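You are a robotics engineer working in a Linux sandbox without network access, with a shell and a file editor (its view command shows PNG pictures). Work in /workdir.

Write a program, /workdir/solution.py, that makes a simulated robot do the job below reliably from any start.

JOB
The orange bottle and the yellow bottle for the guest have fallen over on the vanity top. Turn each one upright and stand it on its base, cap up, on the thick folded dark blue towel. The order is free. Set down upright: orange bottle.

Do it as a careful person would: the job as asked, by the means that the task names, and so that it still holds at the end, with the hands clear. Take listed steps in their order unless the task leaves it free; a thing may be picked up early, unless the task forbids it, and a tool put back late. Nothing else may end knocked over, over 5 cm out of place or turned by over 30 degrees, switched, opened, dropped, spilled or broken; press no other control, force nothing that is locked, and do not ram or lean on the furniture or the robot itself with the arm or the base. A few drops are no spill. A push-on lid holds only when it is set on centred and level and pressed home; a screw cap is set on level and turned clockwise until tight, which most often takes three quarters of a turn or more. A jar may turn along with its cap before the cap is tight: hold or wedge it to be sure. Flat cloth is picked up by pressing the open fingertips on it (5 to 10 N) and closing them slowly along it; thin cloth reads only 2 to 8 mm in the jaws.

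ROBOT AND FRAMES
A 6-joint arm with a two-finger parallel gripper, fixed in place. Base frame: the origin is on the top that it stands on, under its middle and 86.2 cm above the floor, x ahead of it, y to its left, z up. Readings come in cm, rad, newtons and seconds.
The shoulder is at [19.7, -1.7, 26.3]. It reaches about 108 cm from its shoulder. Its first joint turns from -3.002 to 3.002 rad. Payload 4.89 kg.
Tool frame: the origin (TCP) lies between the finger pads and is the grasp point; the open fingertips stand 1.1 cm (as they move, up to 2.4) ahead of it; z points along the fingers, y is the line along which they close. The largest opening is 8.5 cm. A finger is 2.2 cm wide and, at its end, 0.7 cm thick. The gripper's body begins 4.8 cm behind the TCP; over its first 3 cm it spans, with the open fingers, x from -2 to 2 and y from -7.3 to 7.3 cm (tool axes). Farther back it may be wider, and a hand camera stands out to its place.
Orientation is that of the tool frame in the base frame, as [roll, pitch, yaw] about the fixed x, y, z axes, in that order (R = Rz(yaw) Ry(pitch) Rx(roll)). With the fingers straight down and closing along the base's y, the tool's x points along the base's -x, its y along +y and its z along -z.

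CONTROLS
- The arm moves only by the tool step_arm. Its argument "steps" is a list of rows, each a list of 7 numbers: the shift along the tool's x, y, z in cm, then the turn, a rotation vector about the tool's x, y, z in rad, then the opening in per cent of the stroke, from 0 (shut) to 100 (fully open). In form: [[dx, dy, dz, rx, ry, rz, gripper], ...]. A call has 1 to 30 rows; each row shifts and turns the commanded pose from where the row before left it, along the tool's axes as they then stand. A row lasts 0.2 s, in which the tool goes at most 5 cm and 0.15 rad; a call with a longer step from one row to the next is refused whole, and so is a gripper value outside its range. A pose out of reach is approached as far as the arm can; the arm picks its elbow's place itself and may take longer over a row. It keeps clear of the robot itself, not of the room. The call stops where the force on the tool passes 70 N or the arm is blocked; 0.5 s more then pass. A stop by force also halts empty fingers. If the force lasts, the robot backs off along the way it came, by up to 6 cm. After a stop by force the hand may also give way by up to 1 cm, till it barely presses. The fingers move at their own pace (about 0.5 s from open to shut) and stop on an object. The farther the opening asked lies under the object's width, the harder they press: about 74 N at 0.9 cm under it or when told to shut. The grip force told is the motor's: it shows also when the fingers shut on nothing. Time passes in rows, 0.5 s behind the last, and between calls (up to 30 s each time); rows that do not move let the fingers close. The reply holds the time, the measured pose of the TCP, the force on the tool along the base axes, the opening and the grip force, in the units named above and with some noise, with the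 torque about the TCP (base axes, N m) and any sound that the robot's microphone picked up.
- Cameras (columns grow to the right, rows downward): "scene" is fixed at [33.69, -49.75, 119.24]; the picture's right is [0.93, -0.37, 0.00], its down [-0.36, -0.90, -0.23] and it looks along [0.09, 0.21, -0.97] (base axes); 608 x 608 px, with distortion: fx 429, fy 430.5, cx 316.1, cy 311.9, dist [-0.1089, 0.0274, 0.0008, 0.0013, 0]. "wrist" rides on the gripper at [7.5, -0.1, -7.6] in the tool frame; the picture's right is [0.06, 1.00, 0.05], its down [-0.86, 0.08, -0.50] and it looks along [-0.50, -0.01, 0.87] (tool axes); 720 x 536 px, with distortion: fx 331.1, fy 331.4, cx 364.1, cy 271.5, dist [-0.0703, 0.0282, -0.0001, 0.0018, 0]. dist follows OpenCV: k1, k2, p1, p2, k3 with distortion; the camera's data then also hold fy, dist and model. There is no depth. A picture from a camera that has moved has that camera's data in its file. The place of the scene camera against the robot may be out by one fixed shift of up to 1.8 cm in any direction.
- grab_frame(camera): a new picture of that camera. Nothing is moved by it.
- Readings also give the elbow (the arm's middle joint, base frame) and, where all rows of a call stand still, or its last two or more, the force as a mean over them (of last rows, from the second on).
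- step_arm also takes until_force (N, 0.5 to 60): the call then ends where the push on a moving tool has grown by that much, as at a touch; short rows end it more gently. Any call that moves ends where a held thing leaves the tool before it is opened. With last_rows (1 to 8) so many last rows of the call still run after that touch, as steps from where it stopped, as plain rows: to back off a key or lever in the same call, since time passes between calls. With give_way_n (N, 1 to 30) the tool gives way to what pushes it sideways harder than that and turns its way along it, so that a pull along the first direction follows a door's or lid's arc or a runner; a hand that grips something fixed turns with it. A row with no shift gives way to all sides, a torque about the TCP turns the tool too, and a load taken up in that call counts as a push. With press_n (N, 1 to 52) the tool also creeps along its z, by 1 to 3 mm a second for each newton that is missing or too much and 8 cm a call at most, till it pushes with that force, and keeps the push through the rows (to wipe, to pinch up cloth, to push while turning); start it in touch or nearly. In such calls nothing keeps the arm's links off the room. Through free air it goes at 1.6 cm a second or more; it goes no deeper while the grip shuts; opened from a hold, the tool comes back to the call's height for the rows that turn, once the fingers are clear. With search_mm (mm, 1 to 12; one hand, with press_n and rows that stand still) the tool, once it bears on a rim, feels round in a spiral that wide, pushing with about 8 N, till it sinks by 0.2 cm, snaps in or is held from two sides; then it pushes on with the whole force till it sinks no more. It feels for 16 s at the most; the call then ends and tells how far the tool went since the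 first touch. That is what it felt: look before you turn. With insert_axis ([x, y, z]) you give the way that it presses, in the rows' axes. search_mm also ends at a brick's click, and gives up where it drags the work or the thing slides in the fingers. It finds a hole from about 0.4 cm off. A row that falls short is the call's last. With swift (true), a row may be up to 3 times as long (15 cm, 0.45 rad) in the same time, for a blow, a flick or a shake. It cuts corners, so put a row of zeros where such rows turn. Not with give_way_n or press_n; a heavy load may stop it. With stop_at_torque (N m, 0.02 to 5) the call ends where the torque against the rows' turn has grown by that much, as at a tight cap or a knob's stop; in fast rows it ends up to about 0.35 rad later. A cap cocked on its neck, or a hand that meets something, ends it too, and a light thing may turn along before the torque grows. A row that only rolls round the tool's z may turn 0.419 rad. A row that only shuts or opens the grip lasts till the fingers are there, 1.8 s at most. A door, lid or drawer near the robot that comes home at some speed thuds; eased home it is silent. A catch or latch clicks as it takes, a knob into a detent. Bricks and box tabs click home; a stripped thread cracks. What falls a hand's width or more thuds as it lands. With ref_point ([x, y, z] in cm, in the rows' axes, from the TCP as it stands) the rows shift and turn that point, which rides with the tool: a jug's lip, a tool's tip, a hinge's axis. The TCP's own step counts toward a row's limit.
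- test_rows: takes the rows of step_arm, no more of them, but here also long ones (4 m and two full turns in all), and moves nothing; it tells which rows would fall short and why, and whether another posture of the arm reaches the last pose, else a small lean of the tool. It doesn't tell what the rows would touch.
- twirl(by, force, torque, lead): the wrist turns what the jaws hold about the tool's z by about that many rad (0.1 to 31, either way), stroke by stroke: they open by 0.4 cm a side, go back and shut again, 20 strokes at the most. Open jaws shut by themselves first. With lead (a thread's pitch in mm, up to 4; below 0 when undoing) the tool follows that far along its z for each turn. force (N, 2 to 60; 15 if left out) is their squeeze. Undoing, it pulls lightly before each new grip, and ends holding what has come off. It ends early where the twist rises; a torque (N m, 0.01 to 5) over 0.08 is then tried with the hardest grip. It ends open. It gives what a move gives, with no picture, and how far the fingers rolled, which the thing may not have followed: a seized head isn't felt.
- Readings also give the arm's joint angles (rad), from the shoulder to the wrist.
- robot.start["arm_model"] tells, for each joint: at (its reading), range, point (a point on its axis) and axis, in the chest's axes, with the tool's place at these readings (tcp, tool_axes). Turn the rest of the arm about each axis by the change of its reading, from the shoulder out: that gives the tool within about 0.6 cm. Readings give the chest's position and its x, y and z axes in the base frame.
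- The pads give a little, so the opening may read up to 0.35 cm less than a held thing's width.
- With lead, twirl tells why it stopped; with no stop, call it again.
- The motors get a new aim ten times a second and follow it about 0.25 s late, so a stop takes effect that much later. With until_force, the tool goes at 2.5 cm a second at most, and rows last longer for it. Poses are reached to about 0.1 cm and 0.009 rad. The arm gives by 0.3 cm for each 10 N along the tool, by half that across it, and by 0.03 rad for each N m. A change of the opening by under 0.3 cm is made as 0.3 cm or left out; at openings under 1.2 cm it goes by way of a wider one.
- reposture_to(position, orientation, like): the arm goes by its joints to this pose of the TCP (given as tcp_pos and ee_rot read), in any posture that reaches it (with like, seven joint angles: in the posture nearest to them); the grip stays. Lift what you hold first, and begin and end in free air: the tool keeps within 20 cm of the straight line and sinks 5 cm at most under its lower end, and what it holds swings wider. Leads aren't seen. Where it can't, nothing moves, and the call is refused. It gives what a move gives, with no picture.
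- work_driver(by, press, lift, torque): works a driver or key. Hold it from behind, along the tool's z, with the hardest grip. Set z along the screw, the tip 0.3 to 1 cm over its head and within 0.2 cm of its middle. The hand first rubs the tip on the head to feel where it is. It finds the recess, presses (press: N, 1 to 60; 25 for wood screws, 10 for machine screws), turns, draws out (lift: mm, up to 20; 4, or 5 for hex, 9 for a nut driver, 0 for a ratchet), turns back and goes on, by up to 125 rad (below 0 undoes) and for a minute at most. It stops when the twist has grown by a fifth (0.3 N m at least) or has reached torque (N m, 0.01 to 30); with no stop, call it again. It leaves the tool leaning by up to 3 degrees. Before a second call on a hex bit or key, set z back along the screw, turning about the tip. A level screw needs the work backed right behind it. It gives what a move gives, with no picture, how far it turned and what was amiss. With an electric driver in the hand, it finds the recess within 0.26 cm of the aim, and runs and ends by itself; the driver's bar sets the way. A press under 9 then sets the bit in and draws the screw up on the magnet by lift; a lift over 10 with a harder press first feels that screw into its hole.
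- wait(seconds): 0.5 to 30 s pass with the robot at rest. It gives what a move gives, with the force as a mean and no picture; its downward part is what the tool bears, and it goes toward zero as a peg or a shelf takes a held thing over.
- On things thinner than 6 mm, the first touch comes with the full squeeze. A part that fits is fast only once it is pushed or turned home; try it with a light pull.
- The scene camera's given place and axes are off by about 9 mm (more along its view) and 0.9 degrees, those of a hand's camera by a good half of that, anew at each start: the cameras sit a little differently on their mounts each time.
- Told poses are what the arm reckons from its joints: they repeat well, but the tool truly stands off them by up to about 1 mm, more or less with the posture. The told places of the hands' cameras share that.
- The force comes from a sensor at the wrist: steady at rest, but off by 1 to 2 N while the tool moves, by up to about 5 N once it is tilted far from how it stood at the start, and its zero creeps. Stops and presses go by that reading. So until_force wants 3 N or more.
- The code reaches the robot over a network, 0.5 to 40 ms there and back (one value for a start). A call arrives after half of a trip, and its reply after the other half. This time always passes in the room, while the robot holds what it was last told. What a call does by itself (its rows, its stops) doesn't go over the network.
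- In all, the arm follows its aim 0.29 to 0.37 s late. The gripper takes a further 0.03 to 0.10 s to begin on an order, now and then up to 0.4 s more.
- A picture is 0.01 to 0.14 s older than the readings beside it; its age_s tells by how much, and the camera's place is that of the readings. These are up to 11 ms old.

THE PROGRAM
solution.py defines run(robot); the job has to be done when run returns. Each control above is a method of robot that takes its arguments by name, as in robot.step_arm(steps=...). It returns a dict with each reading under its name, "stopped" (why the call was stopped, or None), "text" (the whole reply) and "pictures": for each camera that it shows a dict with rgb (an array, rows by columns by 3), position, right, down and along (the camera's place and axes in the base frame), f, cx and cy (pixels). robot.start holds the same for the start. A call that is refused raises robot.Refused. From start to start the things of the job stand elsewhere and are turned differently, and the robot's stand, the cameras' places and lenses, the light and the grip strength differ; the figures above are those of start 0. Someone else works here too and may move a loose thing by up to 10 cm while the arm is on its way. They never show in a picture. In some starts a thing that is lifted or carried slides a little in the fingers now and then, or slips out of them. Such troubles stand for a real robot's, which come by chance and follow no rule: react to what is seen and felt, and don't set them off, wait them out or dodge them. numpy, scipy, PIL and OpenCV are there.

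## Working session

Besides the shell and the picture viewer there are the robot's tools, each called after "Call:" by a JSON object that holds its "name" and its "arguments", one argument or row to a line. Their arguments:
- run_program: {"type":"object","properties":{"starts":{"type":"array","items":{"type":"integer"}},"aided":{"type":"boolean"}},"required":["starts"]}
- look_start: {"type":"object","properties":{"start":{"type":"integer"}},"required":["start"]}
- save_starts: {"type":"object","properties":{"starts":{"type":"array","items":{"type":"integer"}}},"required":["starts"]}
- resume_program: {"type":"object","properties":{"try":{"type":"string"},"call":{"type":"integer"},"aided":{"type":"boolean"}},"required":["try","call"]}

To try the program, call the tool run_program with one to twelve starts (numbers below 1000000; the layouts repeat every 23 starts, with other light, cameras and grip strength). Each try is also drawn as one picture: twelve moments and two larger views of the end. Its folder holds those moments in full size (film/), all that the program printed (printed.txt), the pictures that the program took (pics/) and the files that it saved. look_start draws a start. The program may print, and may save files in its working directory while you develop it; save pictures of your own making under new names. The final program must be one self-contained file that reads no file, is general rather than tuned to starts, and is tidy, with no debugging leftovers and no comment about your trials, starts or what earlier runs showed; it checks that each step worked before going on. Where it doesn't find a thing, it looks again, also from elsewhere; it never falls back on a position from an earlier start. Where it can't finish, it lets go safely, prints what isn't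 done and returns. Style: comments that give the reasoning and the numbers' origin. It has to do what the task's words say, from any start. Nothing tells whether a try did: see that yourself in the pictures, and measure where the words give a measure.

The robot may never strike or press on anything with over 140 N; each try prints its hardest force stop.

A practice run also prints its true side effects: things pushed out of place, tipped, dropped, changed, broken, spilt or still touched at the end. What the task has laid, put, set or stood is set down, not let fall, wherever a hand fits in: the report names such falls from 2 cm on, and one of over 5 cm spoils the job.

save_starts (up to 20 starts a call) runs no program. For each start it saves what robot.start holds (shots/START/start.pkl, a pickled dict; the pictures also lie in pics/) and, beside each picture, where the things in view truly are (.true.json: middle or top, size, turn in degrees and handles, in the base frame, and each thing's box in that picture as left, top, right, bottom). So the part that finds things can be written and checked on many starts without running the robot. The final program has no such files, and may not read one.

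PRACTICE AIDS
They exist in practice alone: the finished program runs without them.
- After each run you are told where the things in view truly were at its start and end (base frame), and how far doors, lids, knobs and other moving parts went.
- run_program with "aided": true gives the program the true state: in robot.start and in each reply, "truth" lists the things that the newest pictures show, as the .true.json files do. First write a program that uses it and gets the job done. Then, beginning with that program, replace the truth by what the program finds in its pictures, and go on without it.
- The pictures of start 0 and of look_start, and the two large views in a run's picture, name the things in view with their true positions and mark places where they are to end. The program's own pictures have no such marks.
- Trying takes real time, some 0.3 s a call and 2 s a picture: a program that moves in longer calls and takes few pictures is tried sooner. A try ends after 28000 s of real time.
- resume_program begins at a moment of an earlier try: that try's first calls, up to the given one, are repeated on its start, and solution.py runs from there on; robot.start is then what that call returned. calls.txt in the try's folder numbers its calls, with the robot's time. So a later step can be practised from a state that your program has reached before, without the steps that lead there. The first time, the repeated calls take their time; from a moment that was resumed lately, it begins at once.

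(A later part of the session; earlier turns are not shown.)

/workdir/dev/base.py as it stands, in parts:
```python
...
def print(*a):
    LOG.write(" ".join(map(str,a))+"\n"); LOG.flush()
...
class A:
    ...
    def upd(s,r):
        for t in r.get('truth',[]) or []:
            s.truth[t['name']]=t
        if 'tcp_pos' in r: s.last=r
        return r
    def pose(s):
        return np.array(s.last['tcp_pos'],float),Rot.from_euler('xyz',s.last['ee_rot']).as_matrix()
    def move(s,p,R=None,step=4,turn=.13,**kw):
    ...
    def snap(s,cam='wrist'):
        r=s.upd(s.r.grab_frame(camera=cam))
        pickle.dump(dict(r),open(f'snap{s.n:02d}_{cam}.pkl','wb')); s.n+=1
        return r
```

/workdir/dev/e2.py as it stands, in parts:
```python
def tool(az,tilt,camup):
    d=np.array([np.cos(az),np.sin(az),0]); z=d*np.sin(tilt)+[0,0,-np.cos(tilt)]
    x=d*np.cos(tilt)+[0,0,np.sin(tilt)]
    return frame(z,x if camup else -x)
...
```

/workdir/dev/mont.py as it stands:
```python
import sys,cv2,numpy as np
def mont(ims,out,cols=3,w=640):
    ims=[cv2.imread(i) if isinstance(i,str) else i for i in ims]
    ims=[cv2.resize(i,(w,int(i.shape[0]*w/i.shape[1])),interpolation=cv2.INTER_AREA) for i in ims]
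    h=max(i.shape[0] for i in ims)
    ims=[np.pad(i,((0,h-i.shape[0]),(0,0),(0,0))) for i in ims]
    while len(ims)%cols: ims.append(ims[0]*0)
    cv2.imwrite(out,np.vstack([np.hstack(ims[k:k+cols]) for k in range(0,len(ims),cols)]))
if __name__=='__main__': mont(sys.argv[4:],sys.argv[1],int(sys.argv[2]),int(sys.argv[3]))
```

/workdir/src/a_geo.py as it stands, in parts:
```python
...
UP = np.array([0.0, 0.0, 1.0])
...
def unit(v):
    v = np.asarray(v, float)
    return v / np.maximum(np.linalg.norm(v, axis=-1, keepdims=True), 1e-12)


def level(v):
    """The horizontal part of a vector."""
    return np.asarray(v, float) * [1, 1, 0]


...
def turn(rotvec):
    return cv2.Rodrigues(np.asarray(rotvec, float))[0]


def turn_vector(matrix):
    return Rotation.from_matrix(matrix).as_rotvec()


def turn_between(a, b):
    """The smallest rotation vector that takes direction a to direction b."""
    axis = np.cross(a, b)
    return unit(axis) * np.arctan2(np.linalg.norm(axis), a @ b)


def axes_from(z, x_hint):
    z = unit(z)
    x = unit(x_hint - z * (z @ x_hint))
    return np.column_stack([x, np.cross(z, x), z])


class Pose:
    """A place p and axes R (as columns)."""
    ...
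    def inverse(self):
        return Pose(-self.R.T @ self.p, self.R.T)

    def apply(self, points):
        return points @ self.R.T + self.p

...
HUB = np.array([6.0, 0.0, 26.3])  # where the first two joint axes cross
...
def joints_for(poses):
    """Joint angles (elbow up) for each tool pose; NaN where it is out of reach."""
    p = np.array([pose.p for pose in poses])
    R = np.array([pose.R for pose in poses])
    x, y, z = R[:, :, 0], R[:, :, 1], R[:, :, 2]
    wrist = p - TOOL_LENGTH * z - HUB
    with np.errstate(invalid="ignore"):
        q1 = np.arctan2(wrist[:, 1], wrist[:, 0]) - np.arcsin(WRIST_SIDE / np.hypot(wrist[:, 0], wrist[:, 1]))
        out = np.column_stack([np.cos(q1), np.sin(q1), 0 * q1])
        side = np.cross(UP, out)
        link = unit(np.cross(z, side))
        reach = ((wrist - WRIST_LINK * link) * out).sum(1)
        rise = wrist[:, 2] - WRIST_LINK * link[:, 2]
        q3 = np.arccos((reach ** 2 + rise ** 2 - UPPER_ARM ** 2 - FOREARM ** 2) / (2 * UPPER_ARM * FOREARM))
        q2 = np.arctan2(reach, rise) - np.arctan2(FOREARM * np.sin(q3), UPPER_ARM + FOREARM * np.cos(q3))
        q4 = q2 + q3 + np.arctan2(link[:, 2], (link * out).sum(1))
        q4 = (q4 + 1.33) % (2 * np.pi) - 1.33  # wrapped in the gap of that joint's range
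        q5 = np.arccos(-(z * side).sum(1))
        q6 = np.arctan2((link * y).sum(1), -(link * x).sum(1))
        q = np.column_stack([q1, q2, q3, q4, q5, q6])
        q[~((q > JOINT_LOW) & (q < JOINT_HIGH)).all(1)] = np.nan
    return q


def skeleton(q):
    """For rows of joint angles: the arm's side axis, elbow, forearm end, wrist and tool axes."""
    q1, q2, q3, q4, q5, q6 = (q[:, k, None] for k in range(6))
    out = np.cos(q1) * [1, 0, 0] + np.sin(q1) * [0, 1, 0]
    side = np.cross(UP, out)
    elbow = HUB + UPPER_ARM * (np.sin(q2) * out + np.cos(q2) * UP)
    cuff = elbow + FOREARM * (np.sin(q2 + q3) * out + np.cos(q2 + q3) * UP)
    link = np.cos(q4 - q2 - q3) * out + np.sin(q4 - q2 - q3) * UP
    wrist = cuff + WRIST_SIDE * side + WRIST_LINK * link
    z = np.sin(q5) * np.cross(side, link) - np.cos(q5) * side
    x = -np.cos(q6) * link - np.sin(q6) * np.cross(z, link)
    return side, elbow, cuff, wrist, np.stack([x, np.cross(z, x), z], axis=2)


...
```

View /workdir/tmp/a.png

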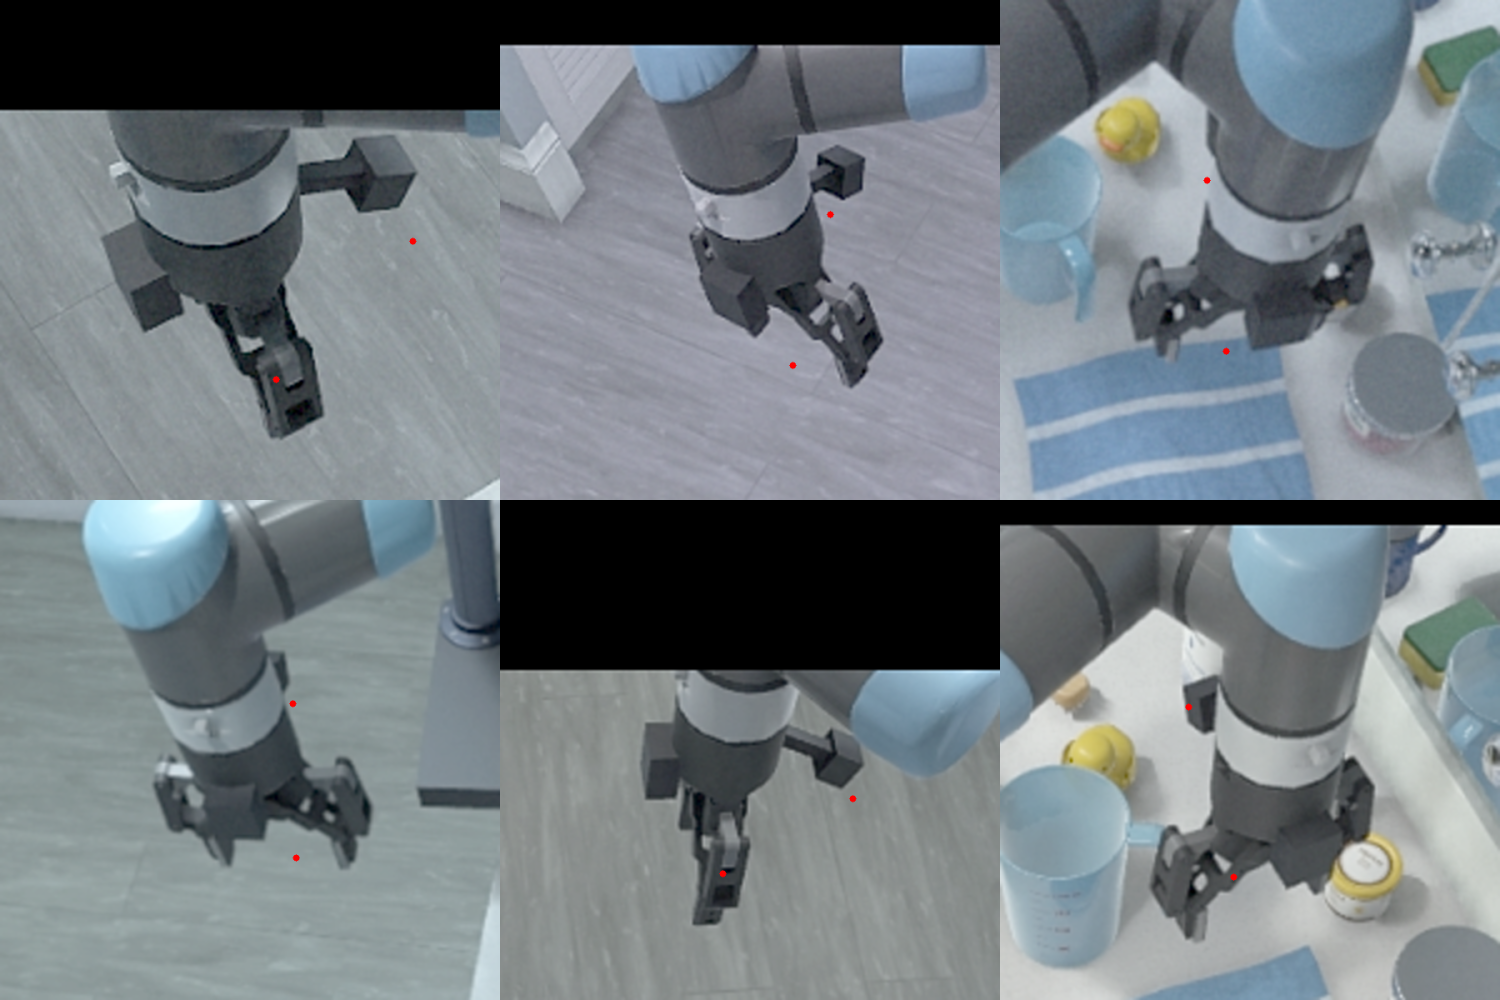

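```bash
cd /workdir; sed -i 's/q5 = np.arccos(-(z \* side).sum(1))/q5 = np.arccos((z * side).sum(1))/; s/np.cross(side, link) - np.cos(q5) \* side/np.cross(side, link) + np.cos(q5) * side/' src/a_geo.py; python3 dev/t1.py | sed -n 4p
cat > dev/e5.py <<'EOF'
def run(robot):
    a=A(robot)
    O=np.array(a.truth['shower gel bottle']['centre']);Y=np.array(a.truth['junior shampoo bottle']['centre']);T=np.array(a.truth['folded hand towel']['centre'])
    pickle.dump(dict(robot.start),open('start.pkl','wb'))
    c=robot.start['pictures']['wrist']; P=Pose(*a.pose())
    mount=P.inverse()@Pose(c['position'],np.column_stack([c['right'],c['down'],c['along']]))
    def view(eye,target,twist):
        for pull in np.arange(0,1,.05):
            e=eye+(np.r_[HUB[:2]+unit(eye[:2]-HUB[:2])*50,eye[2]]-eye)*pull
            out=turn(UP*twist)@unit(level(e-HUB))
            z=unit(target-e)
            R=turn(turn_between(-UP,z))@axes_from(-UP,np.cross(UP,out))
            P=Pose(e,R)@mount.inverse()
            q=joints_for([P])[0]
            if np.isfinite(q).all() and q[2]<2.4 and q[2]>.5: return P
    def go(P):
        if P is None: print('none');return
        if a.move(P.p,Rotation.from_matrix(P.R).as_matrix())['stopped']: raise SystemExit
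        a.upd(robot.wait(seconds=.5))
        a.snap()
    if P.p[2]<38: a.move([*P.p[:2],38])
    d=unit(level(Y-T)); n=np.cross(UP,d); L=np.linalg.norm(level(Y-T))
    N=9
    for k in range(N):
        f=k/(N-1)
        eye=level(T)+d*(2+(L-22)*f)+n*(5 if k%2 else -5)+UP*49
        go(view(eye,level(T)+d*(L-6)*f+UP*10*f,(.8,.6,.3,0,-.3,-.6,-.6,-.3,0)[k]))
    a.snap('scene')
    out=unit(level(Y-HUB)); side=np.cross(UP,out)
    if np.linalg.norm(level(Y-HUB))>60:
        for ang in (-.4,.5,1.2):
            go(view(Y-turn(UP*ang)@out*23+UP*18,Y,ang))
        a.move(a.pose()[0]+UP*3-out*15)
    out=unit(level(O-HUB))
    for ang in (0,1.57,3.14,4.71):
        go(view(O+turn(UP*ang)@out*9+UP*29,O,0))
    go(view(O+UP*19,O,0))
    a.snap('scene')
EOF
cat dev/base.py src/a_geo.py dev/e5.py > solution.py
```

```text
[44.10481316  6.42000417 21.67463617] [-0.51466798  0.74506823 -0.42425252] [ 0.24476344 -0.34655031 -0.90553506] [[-0.487  0.37   1.897  1.182  1.14  -2.929]]
```

Call:
{"name": "run_program", "arguments": {
  "starts": [0,6,8,9,15,17,21,1],
  "aided": true
}}

```text
start 0: the program ran to its end; ended at 51 s after 55 calls; force stops 0; side effects: none; picture: runs/009_start0/film.png
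truly, at the start (base frame, cm): shower gel bottle middle [42.6, -27.9, 3.1], turned -129.0 degrees; folded hand towel middle [17.4, -22.4, 2.3]; junior shampoo bottle middle [81.6, -48.3, 17.5], turned 136.0 degrees
truly, at the end (base frame, cm): shower gel bottle middle [42.6, -27.9, 3.1], turned -129.0 degrees; folded hand towel middle [17.4, -22.4, 2.3]; junior shampoo bottle middle [81.6, -48.3, 17.5], turned 136.0 degrees; shower gel bottle flip lid middle [35.8, -21.9, 3.1], turned to 0.0 degrees (shut 0.0, open 150.0); scrubbing brush middle [59.6, -41.3, 4.0], turned -133.0 degrees; top left vanity drawer middle [39.3, -14.8, -12.0], slid to 0.0 (shut 0.0, open 61.5); face cloth middle [46.3, -2.9, 0.2], its own corners [[66.5, -2.8, 0.8], [46.5, 17.0, 0.3], [26.6, -3.4, 0.1], [47.3, -22.6, 0.3]], 100% lying open; box of gauze pads middle [76.9, -27.6, 5.1], turned -139.0 degrees; wide-tooth comb middle [70.3, -6.5, 0.3], turned 138.0 degrees; hair dryer middle [84.0, -41.6, 2.8], turned 136.0 degrees; junior shampoo bottle flip lid middle [81.7, -48.2, 27.5], turned to -0.0 degrees (shut 0.0, open 150.0)
truly, parts that move: shower gel bottle flip lid turns from 0 (shut) to 150 (open) degrees: 0 at the start, 0 to 0 on the way, 0 at the end; junior shampoo bottle flip lid turns from 0 (shut) to 150 (open) degrees: -0 at the start, -0 to -0 on the way, -0 at the end; right mirror door turns from 0 (shut) to 105 (open) degrees: 0 at the start, 0 to 0 on the way, 0 at the end; hair dryer switch slides from 0 (shut) to 18 (open) mm: -0 at the start, -0 to -0 on the way, -0 at the end; toothbrush button slides from 0 (shut) to 2 (open) mm: -0 at the start, -0 to -0 on the way, -0 at the end; top right vanity drawer slides from 0 (shut) to 615 (open) mm: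 0 at the start, 0 to 0 on the way, 0 at the end; top left vanity drawer slides from 0 (shut) to 615 (open) mm: 0 at the start, 0 to 0 on the way, 0 at the end

start 6: the program ran to its end; ended at 51 s after 55 calls; force stops 0; side effects: none; picture: runs/009_start6/film.png
truly, at the start (base frame, cm): shower gel bottle middle [65.2, 4.6, 1.5], turned 89.0 degrees; folded hand towel middle [41.7, 2.7, 1.9]; junior shampoo bottle middle [107.8, 19.6, 17.7], turned 176.0 degrees; shower gel bottle flip lid middle [55.6, 4.8, 1.5], turned to 0.0 degrees (shut 0.0, open 150.0); face cloth middle [49.8, 31.9, -0.4], its own corners [[65.5, 45.5, 0.5], [36.6, 47.8, -0.3], [34.6, 18.5, -0.4], [63.6, 17.1, -0.2]], 100% lying open; measuring jug middle [22.6, 26.8, 6.8], turned -15.0 degrees
truly, at the end (base frame, cm): shower gel bottle middle [65.2, 4.6, 1.5], turned 89.0 degrees; folded hand towel middle [41.7, 2.7, 1.9]; junior shampoo bottle middle [107.8, 19.6, 17.7], turned 176.0 degrees; shower gel bottle flip lid middle [55.6, 4.8, 1.5], turned to 0.0 degrees (shut 0.0, open 150.0); scrubbing brush middle [85.5, 10.5, 3.6], turned -94.0 degrees; face cloth middle [49.8, 31.9, -0.4], its own corners [[65.5, 45.5, 0.5], [36.6, 47.8, -0.3], [34.6, 18.5, -0.4], [63.6, 17.1, -0.2]], 100% lying open; wide-tooth comb middle [71.2, 45.1, -0.3], turned 177.0 degrees; hair dryer middle [105.2, 26.4, 2.4], turned 176.0 degrees
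truly, parts that move: shower gel bottle flip lid turns from 0 (shut) to 150 (open) degrees: 0 at the start, 0 to 0 on the way, 0 at the end; junior shampoo bottle flip lid turns from 0 (shut) to 150 (open) degrees: -0 at the start, -0 to -0 on the way, -0 at the end; right mirror door turns from 0 (shut) to 105 (open) degrees: 0 at the start, 0 to 0 on the way, 0 at the end; hair dryer switch slides from 0 (shut) to 19 (open) mm: -0 at the start, -0 to -0 on the way, -0 at the end

start 8: the program ran to its end; ended at 53 s after 55 calls; force stops 0; side effects: none; picture: runs/009_start8/film.png
truly, at the start (base frame, cm): shower gel bottle middle [54.1, 23.2, 1.8], turned -101.0 degrees; folded hand towel middle [45.7, 4.9, 1.8]; junior shampoo bottle middle [89.7, 30.2, 17.6], turned -175.0 degrees; box of gauze pads middle [82.0, -1.7, 4.6], turned 65.0 degrees
truly, at the end (base frame, cm): shower gel bottle middle [54.1, 23.2, 1.8], turned -101.0 degrees; folded hand towel middle [45.7, 4.9, 1.8]; junior shampoo bottle middle [89.7, 30.2, 17.6], turned -175.0 degrees; box of bandages middle [53.7, 38.7, 4.6], turned 87.0 degrees; shower gel bottle flip lid middle [44.7, 25.1, 2.0], turned to 0.0 degrees (shut 0.0, open 150.0); scrubbing brush middle [71.7, 18.1, 3.5], turned -76.0 degrees; toilet roll middle [70.3, 40.8, 4.0], turned -100.0 degrees; wide-tooth comb middle [50.5, 48.4, -0.2], turned -172.0 degrees; face cloth middle [32.2, 32.6, -0.4], its own corners [[45.0, 48.0, 0.3], [17.2, 45.6, -0.2], [19.8, 17.3, -0.4], [47.8, 20.9, -0.2]], 100% lying open; hair dryer middle [86.1, 36.3, 2.3], turned -174.0 degrees; tissue middle [69.4, 56.1, 2.8], its own corners [[77.7, 62.6, 2.2], [59.4, 59.6, 2.2], [60.0, 56.0, 6.2], [78.3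, 59.0, 6.2]], 55% lying open; box middle [69.3, 56.6, 1.8], turned -171.0 degrees; hair dryer switch middle [90.2, 38.6, 4.1], slid to -0.0 (shut 0.0, open 1.8); box of gauze pads middle [82.0, -1.7, 4.6], turned 65.0 degrees; junior shampoo bottle flip lid middle [89.6, 30.2, 28.3], turned to -0.0 degrees (shut 0.0, open 150.0); teaspoon middle [41.9, 56.9, 0.0], turned 173.0 degrees
truly, parts that move: shower gel bottle flip lid turns from 0 (shut) to 150 (open) degrees: 0 at the start, 0 to 0 on the way, 0 at the end; junior shampoo bottle flip lid turns from 0 (shut) to 150 (open) degrees: -0 at the start, -0 to -0 on the way, -0 at the end; right mirror door turns from 0 (shut) to 105 (open) degrees: 0 at the start, 0 to 0 on the way, 0 at the end; hair dryer switch slides from 0 (shut) to 18 (open) mm: -0 at the start, -0 to -0 on the way, -0 at the end; toothbrush button slides from 0 (shut) to 2 (open) mm: -0 at the start, -0 to -0 on the way, -0 at the end

start 9: the program ran to its end; ended at 49 s after 55 calls; force stops 0; side effects: none; picture: runs/009_start9/film.png
truly, at the start (base frame, cm): shower gel bottle middle [65.3, 10.3, 2.7], turned -90.0 degrees; folded hand towel middle [39.7, -1.8, 1.7]; junior shampoo bottle middle [102.9, 21.3, 17.9], turned 177.0 degrees; face cloth middle [44.0, 32.5, -0.5], its own corners [[59.4, 46.4, -0.7], [30.5, 48.2, -0.4], [28.9, 18.6, -0.6], [58.3, 17.8, -0.4]], 100% lying open; bath salts lid middle [43.8, 54.8, 7.5], turned 176.0 degrees; measuring jug middle [18.6, 29.4, 6.7], turned 60.0 degrees; shower gel bottle flip lid middle [55.5, 10.7, 2.7], turned to 0.0 degrees (shut 0.0, open 150.0); bath salts jar middle [43.8, 54.8, 3.6], turned 176.0 degrees; left mirror door middle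 [31.7, 51.2, 66.7], turned to 0.0 degrees (shut 0.0, open 105.0); teaspoon middle [55.3, 55.1, -0.1], turned -123.0 degrees; lid middle [27.2, 55.4, 4.1], turned 23.0 degrees; wide-tooth comb middle [65.4, 46.3, -0.3], turned 179.0 degrees; body butter jar middle [27.2, 55.4, 1.7], turned 23.0 degrees
truly, at the end (base frame, cm): shower gel bottle middle [65.3, 10.3, 2.7], turned -90.0 degrees; folded hand towel middle [39.7, -1.8, 1.7]; junior shampoo bottle middle [102.9, 21.3, 17.9], turned 177.0 degrees; scrubbing brush middle [80.6, 11.6, 3.5], turned -93.0 degrees; shower gel bottle flip lid middle [55.5, 10.7, 2.7], turned to 0.0 degrees (shut 0.0, open 150.0); toilet roll middle [78.7, 28.9, 4.2], turned -63.0 degrees; toilet roll middle [90.6, -0.4, 4.2], turned 62.0 degrees; face cloth middle [44.0, 32.5, -0.5], its own corners [[59.4, 46.4, -0.7], [30.5, 48.2, -0.4], [28.9, 18.6, -0.6], [58.3, 17.8, -0.4]], 100% lying open; cream cleanser middle [92.6, 37.6, 9.8], turned -122.0 degrees; hair dryer middle [100.1, 28.1, 2.2], turned 177.0 degrees; wide-tooth comb middle [65.4, 46.3, -0.3], turned 179.0 degrees; cream cleanser flip lid middle [92.6, 37.6, 21.0], turned to -0.0 degrees (shut 0.0, open 150.0); junior shampoo bottle flip lid middle [102.9, 21.3, 28.9], turned to -0.0 degrees (shut 0.0, open 150.0); hair dryer switch middle [104.7, 29.9, 4.0], slid to -0.0 (shut 0.0, open 1.9); tissue middle [85.9, 51.1, 2.7], its own corners [[95.5, 56.5, 2.1], [76.1, 56.2, 2.1], [76.2, 52.3, 6.1], [95.5, 52.7, 6.1]], 55% lying open
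truly, parts that move: shower gel bottle flip lid turns from 0 (shut) to 150 (open) degrees: 0 at the start, 0 to 0 on the way, 0 at the end; left mirror door turns from 0 (shut) to 105 (open) degrees: 0 at the start, 0 to 0 on the way, 0 at the end; right mirror door turns from 0 (shut) to 105 (open) degrees: 0 at the start, 0 to 0 on the way, 0 at the end; junior shampoo bottle flip lid turns from 0 (shut) to 150 (open) degrees: -0 at the start, -0 to -0 on the way, -0 at the end; cream cleanser flip lid turns from 0 (shut) to 150 (open) degrees: -0 at the start, -0 to -0 on the way, -0 at the end; hair dryer switch slides from 0 (shut) to 19 (open) mm: -0 at the start, -0 to -0 on the way, -0 at the end

start 15: the program ran to its end; ended at 38 s after 45 calls; force stops 0; side effects: none; picture: runs/009_start15/film.png
truly, at the start (base frame, cm): shower gel bottle middle [53.4, -17.2, 2.2], turned 91.0 degrees; folded hand towel middle [84.8, -0.7, 2.6]; junior shampoo bottle middle [14.7, -26.2, 18.7], turned 1.0 degrees; junior shampoo bottle flip lid middle [14.7, -26.3, 29.4], turned to -0.0 degrees (shut 0.0, open 150.0); scrubbing brush middle [36.9, -14.7, 4.5], turned 91.0 degrees; shower gel bottle flip lid middle [63.0, -17.0, 2.3], turned to 0.0 degrees (shut 0.0, open 150.0); bath salts lid middle [41.4, 5.1, 8.6], turned 51.0 degrees; wide-tooth comb middle [55.0, -49.3, 0.4], turned 1.0 degrees; hair dryer middle [18.1, -33.1, 3.2], turned 1.0 degrees; right mirror door middle [49.4, -52.5, 69.6], turned to 0.0 degrees (shut 0.0, open 105.0); bath salts jar middle [41.4, 5.1, 4.5], turned 51.0 degrees; tissue middle [34.3, -55.7, 3.6], its own corners [[24.8, -61.9, 3.0], [44.7, -60.2, 3.0], [44.4, -56.2, 7.0], [24.5, -57.9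, 7.1]], 55% lying open
truly, at the end (base frame, cm): shower gel bottle middle [53.4, -17.2, 2.2], turned 91.0 degrees; folded hand towel middle [84.8, -0.7, 2.6]; junior shampoo bottle middle [14.7, -26.2, 18.7], turned 1.0 degrees; shower gel bottle flip lid middle [63.0, -17.0, 2.3], turned to 0.0 degrees (shut 0.0, open 150.0); scrubbing brush middle [36.9, -14.7, 4.5], turned 91.0 degrees; face cloth middle [76.0, -33.6, 0.3], its own corners [[61.0, -49.6, 0.5], [91.1, -48.8, 0.4], [90.6, -18.2, 0.3], [60.3, -19.4, 0.5]], 100% lying open; top left vanity drawer middle [72.3, -19.3, -12.7], slid to 0.0 (shut 0.0, open 66.0); bath salts lid middle [41.4, 5.1, 8.6], turned 51.0 degrees; bath salts jar middle [41.4, 5.1, 4.5], turned 51.0 degrees; wide-tooth comb middle [55.0, -49.3, 0.4], turned 1.0 degrees; teaspoon middle [57.6, -58.8, 0.7], turned 13.0 degrees; second left vanity drawer middle [72.3, -19.3, -27.3], slid to 0.0 (shut 0.0, open 66.0); hair dryer middle [18.1, -33.1, 3.2], turned 1.0 degrees; tissue middle [34.3, -55.7, 3.6], its own corners [[24.8, -61.9, 3.0], [44.7, -60.2, 3.0], [44.4, -56.2, 7.0], [24.5, -57.9, 7.1]], 55% lying open; measuring jug middle [100.9, -26.3, 7.8], turned -118.0 degrees; box middle [34.3, -56.2, 2.7], turned 5.0 degrees
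truly, parts that move: junior shampoo bottle flip lid turns from 0 (shut) to 150 (open) degrees: -0 at the start, -0 to -0 on the way, -0 at the end; shower gel bottle flip lid turns from 0 (shut) to 150 (open) degrees: 0 at the start, 0 to 0 on the way, 0 at the end; right mirror door turns from 0 (shut) to 105 (open) degrees: 0 at the start, 0 to 0 on the way, 0 at the end; hair dryer switch slides from 0 (shut) to 19 (open) mm: -0 at the start, -0 to -0 on the way, -0 at the end; top left vanity drawer slides from 0 (shut) to 660 (open) mm: 0 at the start, 0 to 0 on the way, 0 at the end; second left vanity drawer slides from 0 (shut) to 660 (open) mm: 0 at the start, 0 to 0 on the way, 0 at the end

start 17: the program ran to its end; ended at 52 s after 55 calls; force stops 0; side effects: none; picture: runs/009_start17/film.png
truly, at the start (base frame, cm): shower gel bottle middle [60.9, 17.8, 2.6], turned 95.0 degrees; folded hand towel middle [40.6, -1.1, 1.9]; junior shampoo bottle middle [90.8, 33.7, 16.2], turned -174.0 degrees; cream cleanser flip lid middle [75.9, 2.0, 19.9], turned to -0.0 degrees (shut 0.0, open 150.0)
truly, at the end (base frame, cm): shower gel bottle middle [60.9, 17.8, 2.6], turned 95.0 degrees; folded hand towel middle [40.6, -1.1, 1.9]; junior shampoo bottle middle [90.8, 33.7, 16.2], turned -174.0 degrees; scrubbing brush middle [71.9, 21.4, 3.6], turned -83.0 degrees; shower gel bottle flip lid middle [52.5, 16.7, 2.5], turned to 0.0 degrees (shut 0.0, open 150.0); cream cleanser middle [76.0, 2.0, 9.4], turned -98.0 degrees; cream cleanser flip lid middle [75.9, 2.0, 19.9], turned to -0.0 degrees (shut 0.0, open 150.0); hair dryer middle [87.2, 39.5, 2.4], turned -173.0 degrees; junior shampoo bottle flip lid middle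 [90.8, 33.7, 25.5], turned to -0.0 degrees (shut 0.0, open 150.0); wide-tooth comb middle [52.3, 50.9, -0.1], turned -172.0 degrees; face cloth middle [35.2, 35.0, -0.2], its own corners [[47.2, 49.9, 0.8], [20.4, 47.4, -0.1], [23.4, 20.0, -0.2], [50.5, 23.8, -0.1]], 100% lying open; hair dryer switch middle [91.1, 41.9, 4.1], slid to -0.0 (shut 0.0, open 1.7); tissue middle [70.7, 58.4, 2.8], its own corners [[78.7, 64.8, 2.3], [61.0, 61.6, 2.3], [61.6, 58.1, 6.1], [79.3, 61.4, 6.1]], 54% lying open; box middle [70.6, 58.9, 1.9], turned -170.0 degrees
truly, parts that move: cream cleanser flip lid turns from 0 (shut) to 150 (open) degrees: -0 at the start, -0 to -0 on the way, -0 at the end; shower gel bottle flip lid turns from 0 (shut) to 150 (open) degrees: 0 at the start, 0 to 0 on the way, 0 at the end; junior shampoo bottle flip lid turns from 0 (shut) to 150 (open) degrees: -0 at the start, -0 to -0 on the way, -0 at the end; right mirror door turns from 0 (shut) to 105 (open) degrees: 0 at the start, 0 to 0 on the way, 0 at the end; hair dryer switch slides from 0 (shut) to 17 (open) mm: -0 at the start, -0 to -0 on the way, -0 at the end; toothbrush button slides from 0 (shut) to 1 (open) mm: -0 at the start, -0 to -0 on the way, -0 at the end

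start 21: the program ran to its end; ended at 48 s after 54 calls; force stops 0; side effects: none; picture: runs/009_start21/film.png
truly, at the start (base frame, cm): shower gel bottle middle [55.6, 13.2, 2.0], turned 86.0 degrees; folded hand towel middle [39.0, 3.2, 2.3]; junior shampoo bottle middle [100.2, 35.1, 19.6], turned -174.0 degrees; shower gel bottle flip lid middle [44.9, 13.9, 2.0], turned to 0.0 degrees (shut 0.0, open 150.0)
truly, at the end (base frame, cm): shower gel bottle middle [55.6, 13.2, 2.0], turned 86.0 degrees; folded hand towel middle [39.0, 3.2, 2.3]; junior shampoo bottle middle [100.2, 35.1, 19.6], turned -174.0 degrees; shower gel bottle flip lid middle [44.9, 13.9, 2.0], turned to 0.0 degrees (shut 0.0, open 150.0); scrubbing brush middle [81.8, 22.0, 4.1], turned -75.0 degrees; toilet roll middle [90.7, 6.5, 4.6], turned 130.0 degrees; face cloth middle [38.1, 37.2, -0.1], its own corners [[51.8, 54.4, 0.1], [21.7, 51.2, 0.0], [24.9, 20.6, -0.1], [55.1, 24.4, 0.1]], 100% lying open; hair spray can middle [91.3, 22.8, 7.9], turned -125.0 degrees; lid middle [91.3, 22.8, 15.1], turned -125.0 degrees; wide-tooth comb middle [57.8, 54.7, 0.0], turned -173.0 degrees
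truly, parts that move: shower gel bottle flip lid turns from 0 (shut) to 150 (open) degrees: 0 at the start, 0 to 0 on the way, 0 at the end; junior shampoo bottle flip lid turns from 0 (shut) to 150 (open) degrees: -0 at the start, -0 to -0 on the way, -0 at the end; hair dryer switch slides from 0 (shut) to 19 (open) mm: -0 at the start, -0 to -0 on the way, -0 at the end

start 1: the program ran to its end; ended at 48 s after 55 calls; force stops 0; side effects: none; picture: runs/009_start1/film.png
truly, at the start (base frame, cm): shower gel bottle middle [64.0, 16.8, 3.0], turned 104.0 degrees; folded hand towel middle [39.2, 5.9, 2.0]; junior shampoo bottle middle [98.0, 31.3, 17.5], turned -177.0 degrees; shower gel bottle flip lid middle [54.7, 14.2, 3.0], turned to 0.0 degrees (shut 0.0, open 150.0); toilet roll middle [88.4, 2.2, 4.2], turned -65.0 degrees
truly, at the end (base frame, cm): shower gel bottle middle [64.0, 16.8, 3.0], turned 104.0 degrees; folded hand towel middle [39.2, 5.9, 2.0]; junior shampoo bottle middle [98.0, 31.3, 17.5], turned -177.0 degrees; shower gel bottle flip lid middle [54.7, 14.2, 3.0], turned to 0.0 degrees (shut 0.0, open 150.0); scrubbing brush middle [86.8, 21.0, 3.6], turned -58.0 degrees; toilet roll middle [66.0, 39.0, 4.2], turned 27.0 degrees; toilet roll middle [88.4, 2.2, 4.2], turned -65.0 degrees; box of gauze pads middle [83.4, 43.7, 4.7], turned 86.0 degrees; face cloth middle [42.1, 35.7, -0.1], its own corners [[54.9, 50.4, 0.2], [28.1, 49.0, 0.0], [29.5, 21.2, -0.2], [56.9, 23.5, 0.0]], 100% lying open; hair dryer middle [94.7, 37.4, 2.5], turned -176.0 degrees; wide-tooth comb middle [60.2, 50.7, -0.1], turned -174.0 degrees; junior shampoo bottle flip lid middle [98.0, 31.4, 28.2], turned to -0.0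 degrees (shut 0.0, open 150.0); hair dryer switch middle [98.8, 39.6, 4.1], slid to -0.0 (shut 0.0, open 1.8); tissue middle [79.1, 57.3, 2.9], its own corners [[87.5, 63.3, 2.3], [69.5, 61.1, 2.3], [70.0, 57.5, 6.2], [87.9, 59.8, 6.2]], 54% lying open; box middle [79.1, 57.8, 2.0], turned -173.0 degrees
truly, parts that move: shower gel bottle flip lid turns from 0 (shut) to 150 (open) degrees: 0 at the start, 0 to 0 on the way, 0 at the end; junior shampoo bottle flip lid turns from 0 (shut) to 150 (open) degrees: -0 at the start, -0 to -0 on the way, -0 at the end; right mirror door turns from 0 (shut) to 105 (open) degrees: 0 at the start, 0 to 0 on the way, 0 at the end; hair dryer switch slides from 0 (shut) to 18 (open) mm: -0 at the start, -0 to -0 on the way, -0 at the end
```

```bash
cd /workdir
cat > src/b_view.py <<'EOF'

# ---------------------------------------------------------------- pictures

def finger_boxes(width):
    """Corners (low, high) of boxes round the +y finger in the tool frame, at an opening."""
    inner = width / 2
    tip = 2.4 - 1.3 * (width / 8.5) ** 2  # the tips swing from 2.4 ahead (shut) to 1.1 (open)
    return [((-1.1, inner, tip - 3.8), (1.1, inner + 0.9, tip)),
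            ((-1.4, inner, tip - 5.9), (1.4, inner + 2.6, tip - 3.6)),
            ((-2.0, 0.0, -8.0), (2.0, 6.3 + width / 8.5, -4.8))]


class View:
    """A picture freed of lens distortion, with its camera's pose and colour maps."""

    def __init__(self, picture, tool=None, width=None):
        rgb = np.ascontiguousarray(picture["rgb"], np.uint8)
        lens = np.array([[picture["f"], 0, picture["cx"]],
                         [0, picture.get("fy", picture["f"]), picture["cy"]], [0, 0, 1]], float)
        border = 20  # straightening the barrel distortion pushes the rim outward
        self.K = lens + [[0, 0, border], [0, 0, border], [0, 0, 0]]
        self.size = (rgb.shape[1] + 2 * border, rgb.shape[0] + 2 * border)
        dist = np.asarray(picture.get("dist", np.zeros(5)), float)
        mx, my = cv2.initUndistortRectifyMap(lens, dist, None, self.K, self.size, cv2.CV_32FC1)
        self.rgb = cv2.remap(rgb, mx, my, cv2.INTER_CUBIC, borderMode=cv2.BORDER_REPLICATE)
        clear = ((mx > 2) & (my > 2) & (mx < rgb.shape[1] - 3) & (my < rgb.shape[0] - 3)).astype(np.uint8)
        self.told = Pose(picture["position"], axes_from(picture["along"], np.asarray(picture["right"], float)))
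        self.pose = self.told
        self.tool = tool
        if tool is not None:
            self._blank_fingers(clear, width)
        self.clear = clear > 0  # pixels that show the room
        self._maps = {}

    def _blank_fingers(self, clear, width):
        """The fingers are the dark, grey pixels near where the fingers must be."""
        near = np.zeros_like(clear)
        for (low, high), sign in itertools.product(finger_boxes(width), (1, -1)):
            corners = np.array(list(itertools.product(*zip(np.subtract(low, 0.7), np.add(high, 0.7)))))
            uv, depth = self.project(self.tool.apply(corners * [1, sign, 1]))
            cv2.fillConvexPoly(near, cv2.convexHull(uv[depth > 0.3].astype(np.int32)), 1)
        smooth = cv2.blur(self.rgb, (3, 3)).astype(int)
        grey = (np.ptp(smooth, axis=2) < 0.3 * smooth.max(2) + 8) & (smooth.max(2) < 110)
        clear[cv2.dilate(near * grey, np.ones((5, 5), np.uint8)) > 0] = 0

    def project(self, points):
        local = (points - self.pose.p) @ self.pose.R
        depth = local[..., 2]
        return local[..., :2] / np.maximum(depth, 0.3)[..., None] * self.K[[0, 1], [0, 1]] + self.K[:2, 2], depth

    def local_rays(self, uv):
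        flat = (np.asarray(uv, float) - self.K[:2, 2]) / self.K[[0, 1], [0, 1]]
        return np.concatenate([flat, np.ones_like(flat[..., :1])], axis=-1)

    def at_height(self, uv, z):
        """Where the rays through these pixels meet the level z."""
        rays = self.local_rays(uv) @ self.pose.R.T
        return self.pose.p + rays * ((z - self.pose.p[2]) / np.minimum(rays[..., 2], -1e-3))[..., None]

    def sample(self, image, uv):
        """The image at these pixels, interpolated; zero outside the picture."""
        return ndimage.map_coordinates(image, [uv[..., 1], uv[..., 0]], order=1, output=np.float32)

    def shows(self, uv, depth):
        return (depth > 1.5) & (self.sample(self.clear.view(np.uint8), uv) > 0.99)

    def balanced(self):
        """The picture with the colour cast taken out; the white top comes to about 1."""
        if "balanced" not in self._maps:
            rgb = cv2.GaussianBlur(self.rgb.astype(np.float32), (0, 0), 0.8)
            some = rgb[::4, ::4][self.clear[::4, ::4]]
            some = some[(np.ptp(some, axis=1) < 0.3 * some.max(1)) & (some.max(1) < 250)]
            white = np.full(3, 160.0)
            if len(some) > 100:
                white = np.median(some[some.min(1) >= np.percentile(some.min(1), 75)], axis=0)
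            self._maps["balanced"] = (rgb / np.maximum(white, 20)).astype(np.float32)
        return self._maps["balanced"]

    def colour(self, name):
        """Mask of the pixels that have one of COLOURS."""
        if name not in self._maps:
            hue, saturation, value = cv2.split(cv2.cvtColor(self.balanced(), cv2.COLOR_RGB2HSV))
            low, high, least = COLOURS[name]
            mask = (hue > low) & (hue < high) & (saturation > least) & (saturation * value > 0.09) & self.clear
            self._maps[name] = cv2.morphologyEx(mask.astype(np.uint8), cv2.MORPH_OPEN, np.ones((3, 3), np.uint8))
        return self._maps[name]


# Hue range (degrees) and least saturation, as measured in balanced pictures.
COLOURS = {"orange": (8, 37, 0.55), "yellow": (40, 66, 0.55), "blue": (205, 245, 0.55)}


def calibrate(views):
    """The small pose by which the hand camera sits off its told place.

    Rays to one feature from two survey poses meet only if the camera's seat is
    right, and the hand is turned differently for each picture.
    """
    sift, matcher = cv2.SIFT_create(1200, contrastThreshold=0.015), cv2.BFMatcher()
    found = []
    for view in views:
        inner = cv2.erode(view.clear.astype(np.uint8), np.ones((15, 15), np.uint8))
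        found.append(sift.detectAndCompute(cv2.cvtColor(view.rgb, cv2.COLOR_RGB2GRAY), inner))

    def miss(seat, a, b, rays_a, rays_b):
        pose_a, pose_b = a.told @ seat, b.told @ seat
        base = unit(pose_b.p - pose_a.p)
        ra, rb = rays_a @ pose_a.R.T, rays_b @ pose_b.R.T
        na, nb = np.cross(base, ra), np.cross(base, rb)
        return a.K[0, 0] * (na * rb).sum(1) / np.sqrt((na ** 2).sum(1) + (nb ** 2).sum(1) + 1e-9)  # pixels

    def seat_of(x):
        return Pose(x[:3], turn(x[3:]))

    pairs = []
    for i, j in itertools.combinations(range(len(views)), 2):
        (keys_a, marks_a), (keys_b, marks_b) = found[i], found[j]
        if len(keys_a) < 10 or len(keys_b) < 10:
            continue
        good = [m for m, n in matcher.knnMatch(marks_a, marks_b, k=2) if m.distance < 0.75 * n.distance]
        if len(good) >= 10:
            rays_a = unit(views[i].local_rays([keys_a[m.queryIdx].pt for m in good]))
            rays_b = unit(views[j].local_rays([keys_b[m.trainIdx].pt for m in good]))
            sane = np.abs(miss(seat_of(np.zeros(6)), views[i], views[j], rays_a, rays_b)) < 12
            pairs.append((views[i], views[j], rays_a[sane], rays_b[sane]))
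    spread = np.array([0.4] * 3 + [0.5 * DEG] * 3)  # the told error of the camera's place and axes
    x = np.zeros(6)
    for softness in (2.0, 0.4):
        x = least_squares(lambda y: np.concatenate([miss(seat_of(y), *pair) for pair in pairs] + [0.3 * y / spread]),
                          x, x_scale=spread, loss="cauchy", f_scale=softness).x
    return seat_of(x)


def surface_points(view, others):
    """Points on the things that a view shows, by sweeping level planes through neighbouring views."""
    half = np.array([[0.5, 0, -0.25], [0, 0.5, -0.25], [0, 0, 1]])
    size = (view.size[0] // 2, view.size[1] // 2)

    def small(v):
        rgb = cv2.resize(v.rgb, size, interpolation=cv2.INTER_AREA).astype(np.float32)
        # Mostly the blue channel: it also parts yellow and orange from white.
        grey = rgb @ np.float32([0.2, 0.3, 0.5])
        return grey - grey.mean(), cv2.erode(cv2.resize(v.clear.astype(np.uint8), size), np.ones((9, 9), np.uint8))

    def mean(image):
        return cv2.blur(image, (7, 7))

    def plane_to_image(v, z):
        return half @ v.K @ v.pose.R.T @ np.column_stack([[1, 0, 0], [0, 1, 0], z * UP - v.pose.p])

    heights = np.arange(-4.0, 32.0, 0.75)
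    own, own_clear = small(view)
    own_mean = mean(own)
    own_var = mean(own * own) - own_mean ** 2
    smalls = [small(other) for other in others]
    score = np.zeros((len(heights),) + own.shape, np.float32)
    for k, z in enumerate(heights):
        back = np.linalg.inv(plane_to_image(view, z))
        total, count = np.zeros_like(own), np.zeros_like(own)
        for other, (image, clear) in zip(others, smalls):
            warp = plane_to_image(other, z) @ back
            moved = cv2.warpPerspective(image, warp, size, flags=cv2.INTER_LINEAR | cv2.WARP_INVERSE_MAP)
            seen = cv2.warpPerspective(clear, warp, size, flags=cv2.INTER_NEAREST | cv2.WARP_INVERSE_MAP)
            moved_mean = mean(moved)
            spread = np.sqrt((own_var + 1) * (np.maximum(mean(moved * moved) - moved_mean ** 2, 0) + 1))
            total += seen * np.maximum((mean(own * moved) - own_mean * moved_mean) / spread, 0)
            count += seen
        score[k] = total / np.maximum(count, 2)  # one neighbour alone is no proof
    best = score.argmax(0)
    peak = score.max(0)
    rival = np.where(np.abs(np.arange(len(heights))[:, None, None] - best) > 4, score, 0).max(0)
    sure = (own_clear > 0) & (peak > 0.7) & (peak - rival > 0.12) & (best > 0) & (best < len(heights) - 1)
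    # True surfaces give connected patches of like height; false matches give specks.
    patches = np.where(sure, best, -9).astype(np.int16)
    cv2.filterSpeckles(patches, -9, 25, 1)
    v, u = np.nonzero(patches >= 0)
    k = best[v, u]
    below, at, above = score[k - 1, v, u], score[k, v, u], score[k + 1, v, u]
    z = heights[k] + 0.75 * (above - below) / (2 * (2 * at - above - below) + 1e-6)
    return view.at_height(np.column_stack([u, v]) * 2 + 0.5, z)

EOF
cat > dev/data.py <<'EOF'
import glob,pickle,sys,time
for f in sorted(glob.glob('/workdir/src/[a-e]_*.py')): exec(compile(open(f).read(),f,'exec'))
sys.path.insert(0,'/workdir/dev')
from mont import mont
np.set_printoptions(precision=2,suppress=True,linewidth=170)
STARTS=[0,6,8,9,15,17,21,1]
def load(s,cal=True):
    d=f'/workdir/runs/009_start{s}'
    st=pickle.load(open(d+'/start.pkl','rb'))
    c=st['pictures']['wrist']; P=Pose(st['tcp_pos'],Rotation.from_euler('xyz',st['ee_rot']).as_matrix())
    mount=P.inverse()@View(c).pose
    W=[];S=[View(st['pictures']['scene'])];T={t['name']:t for t in st['truth']};ALL={}
    for f in sorted(glob.glob(d+'/snap*.pkl')):
        r=pickle.load(open(f,'rb'))
        for t in r['truth']: T[t['name']]=t; ALL[t['name'],round(t['centre'][0]/4),round(t['centre'][1]/4)]=t
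        if 'wrist' in f:
            c=r['pictures']['wrist']; W.append(View(c,View(c).pose@mount.inverse(),8.5))
        else: S.append(View(r['pictures']['scene']))
    T['all']=list(ALL.values())
    if cal:
        seat=Pose(*pickle.load(open(d+'/seat.pk','rb')))
        for v in W: v.pose=v.told@seat
    return W,S,T
EOF
cat > dev/t2.py <<'EOF'
exec(open('dev/data.py').read())
for s in STARTS:
    W,S,T=load(s,False)
    t=time.time();a=calibrate(W[:9]);t=time.time()-t;b=calibrate(W)
    print(s,len(W),a.p,turn_vector(a.R)/DEG,'|',b.p,turn_vector(b.R)/DEG,'%.1f'%t)
    pickle.dump((b.p,b.R),open(f'runs/009_start{s}/seat.pk','wb'))
W,S,T=load(9)
mont([np.where(v.clear[...,None],v.rgb[:,:,::-1],np.uint8([255,0,255])) for v in W[:16]],'tmp/a.png',4,440)
EOF
python3 dev/t2.py
```

```text
0 17 [-0.41 -0.22 -0.1 ] [ 0.6  -0.31 -0.1 ] | [-0.54 -0.19 -0.21] [ 0.65 -0.17 -0.08] 0.9
6 17 [0.44 0.04 0.3 ] [ 0.04 -0.07 -0.41] | [ 0.45 -0.01  0.27] [-0.02 -0.06 -0.4 ] 0.9
8 17 [-0.68  0.18 -0.01] [-0.28 -0.06 -0.07] | [-0.59  0.2   0.03] [-0.29 -0.18 -0.05] 0.9
9 17 [ 0.4  -0.2  -0.08] [-0.11  0.05 -0.17] | [ 0.37 -0.3  -0.07] [-0.21  0.11 -0.13] 1.0
15 14 [ 0.16 -0.42  0.47] [ 0.37 -0.03 -0.34] | [ 0.09 -0.45  0.46] [ 0.34  0.06 -0.32] 1.0
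17 17 [ 0.31  0.25 -0.04] [ 0.04 -0.08  0.01] | [ 0.3   0.28 -0.05] [ 0.06 -0.09  0.01] 1.0
21 17 [-0.12  0.02 -0.43] [ 0.4   0.04 -0.1 ] | [ 0.12 -0.07 -0.48] [ 0.33 -0.25 -0.17] 1.0
1 17 [0.06 0.44 0.44] [-0.2   0.37  0.05] | [0.05 0.41 0.34] [-0.24  0.36  0.07] 0.9
```

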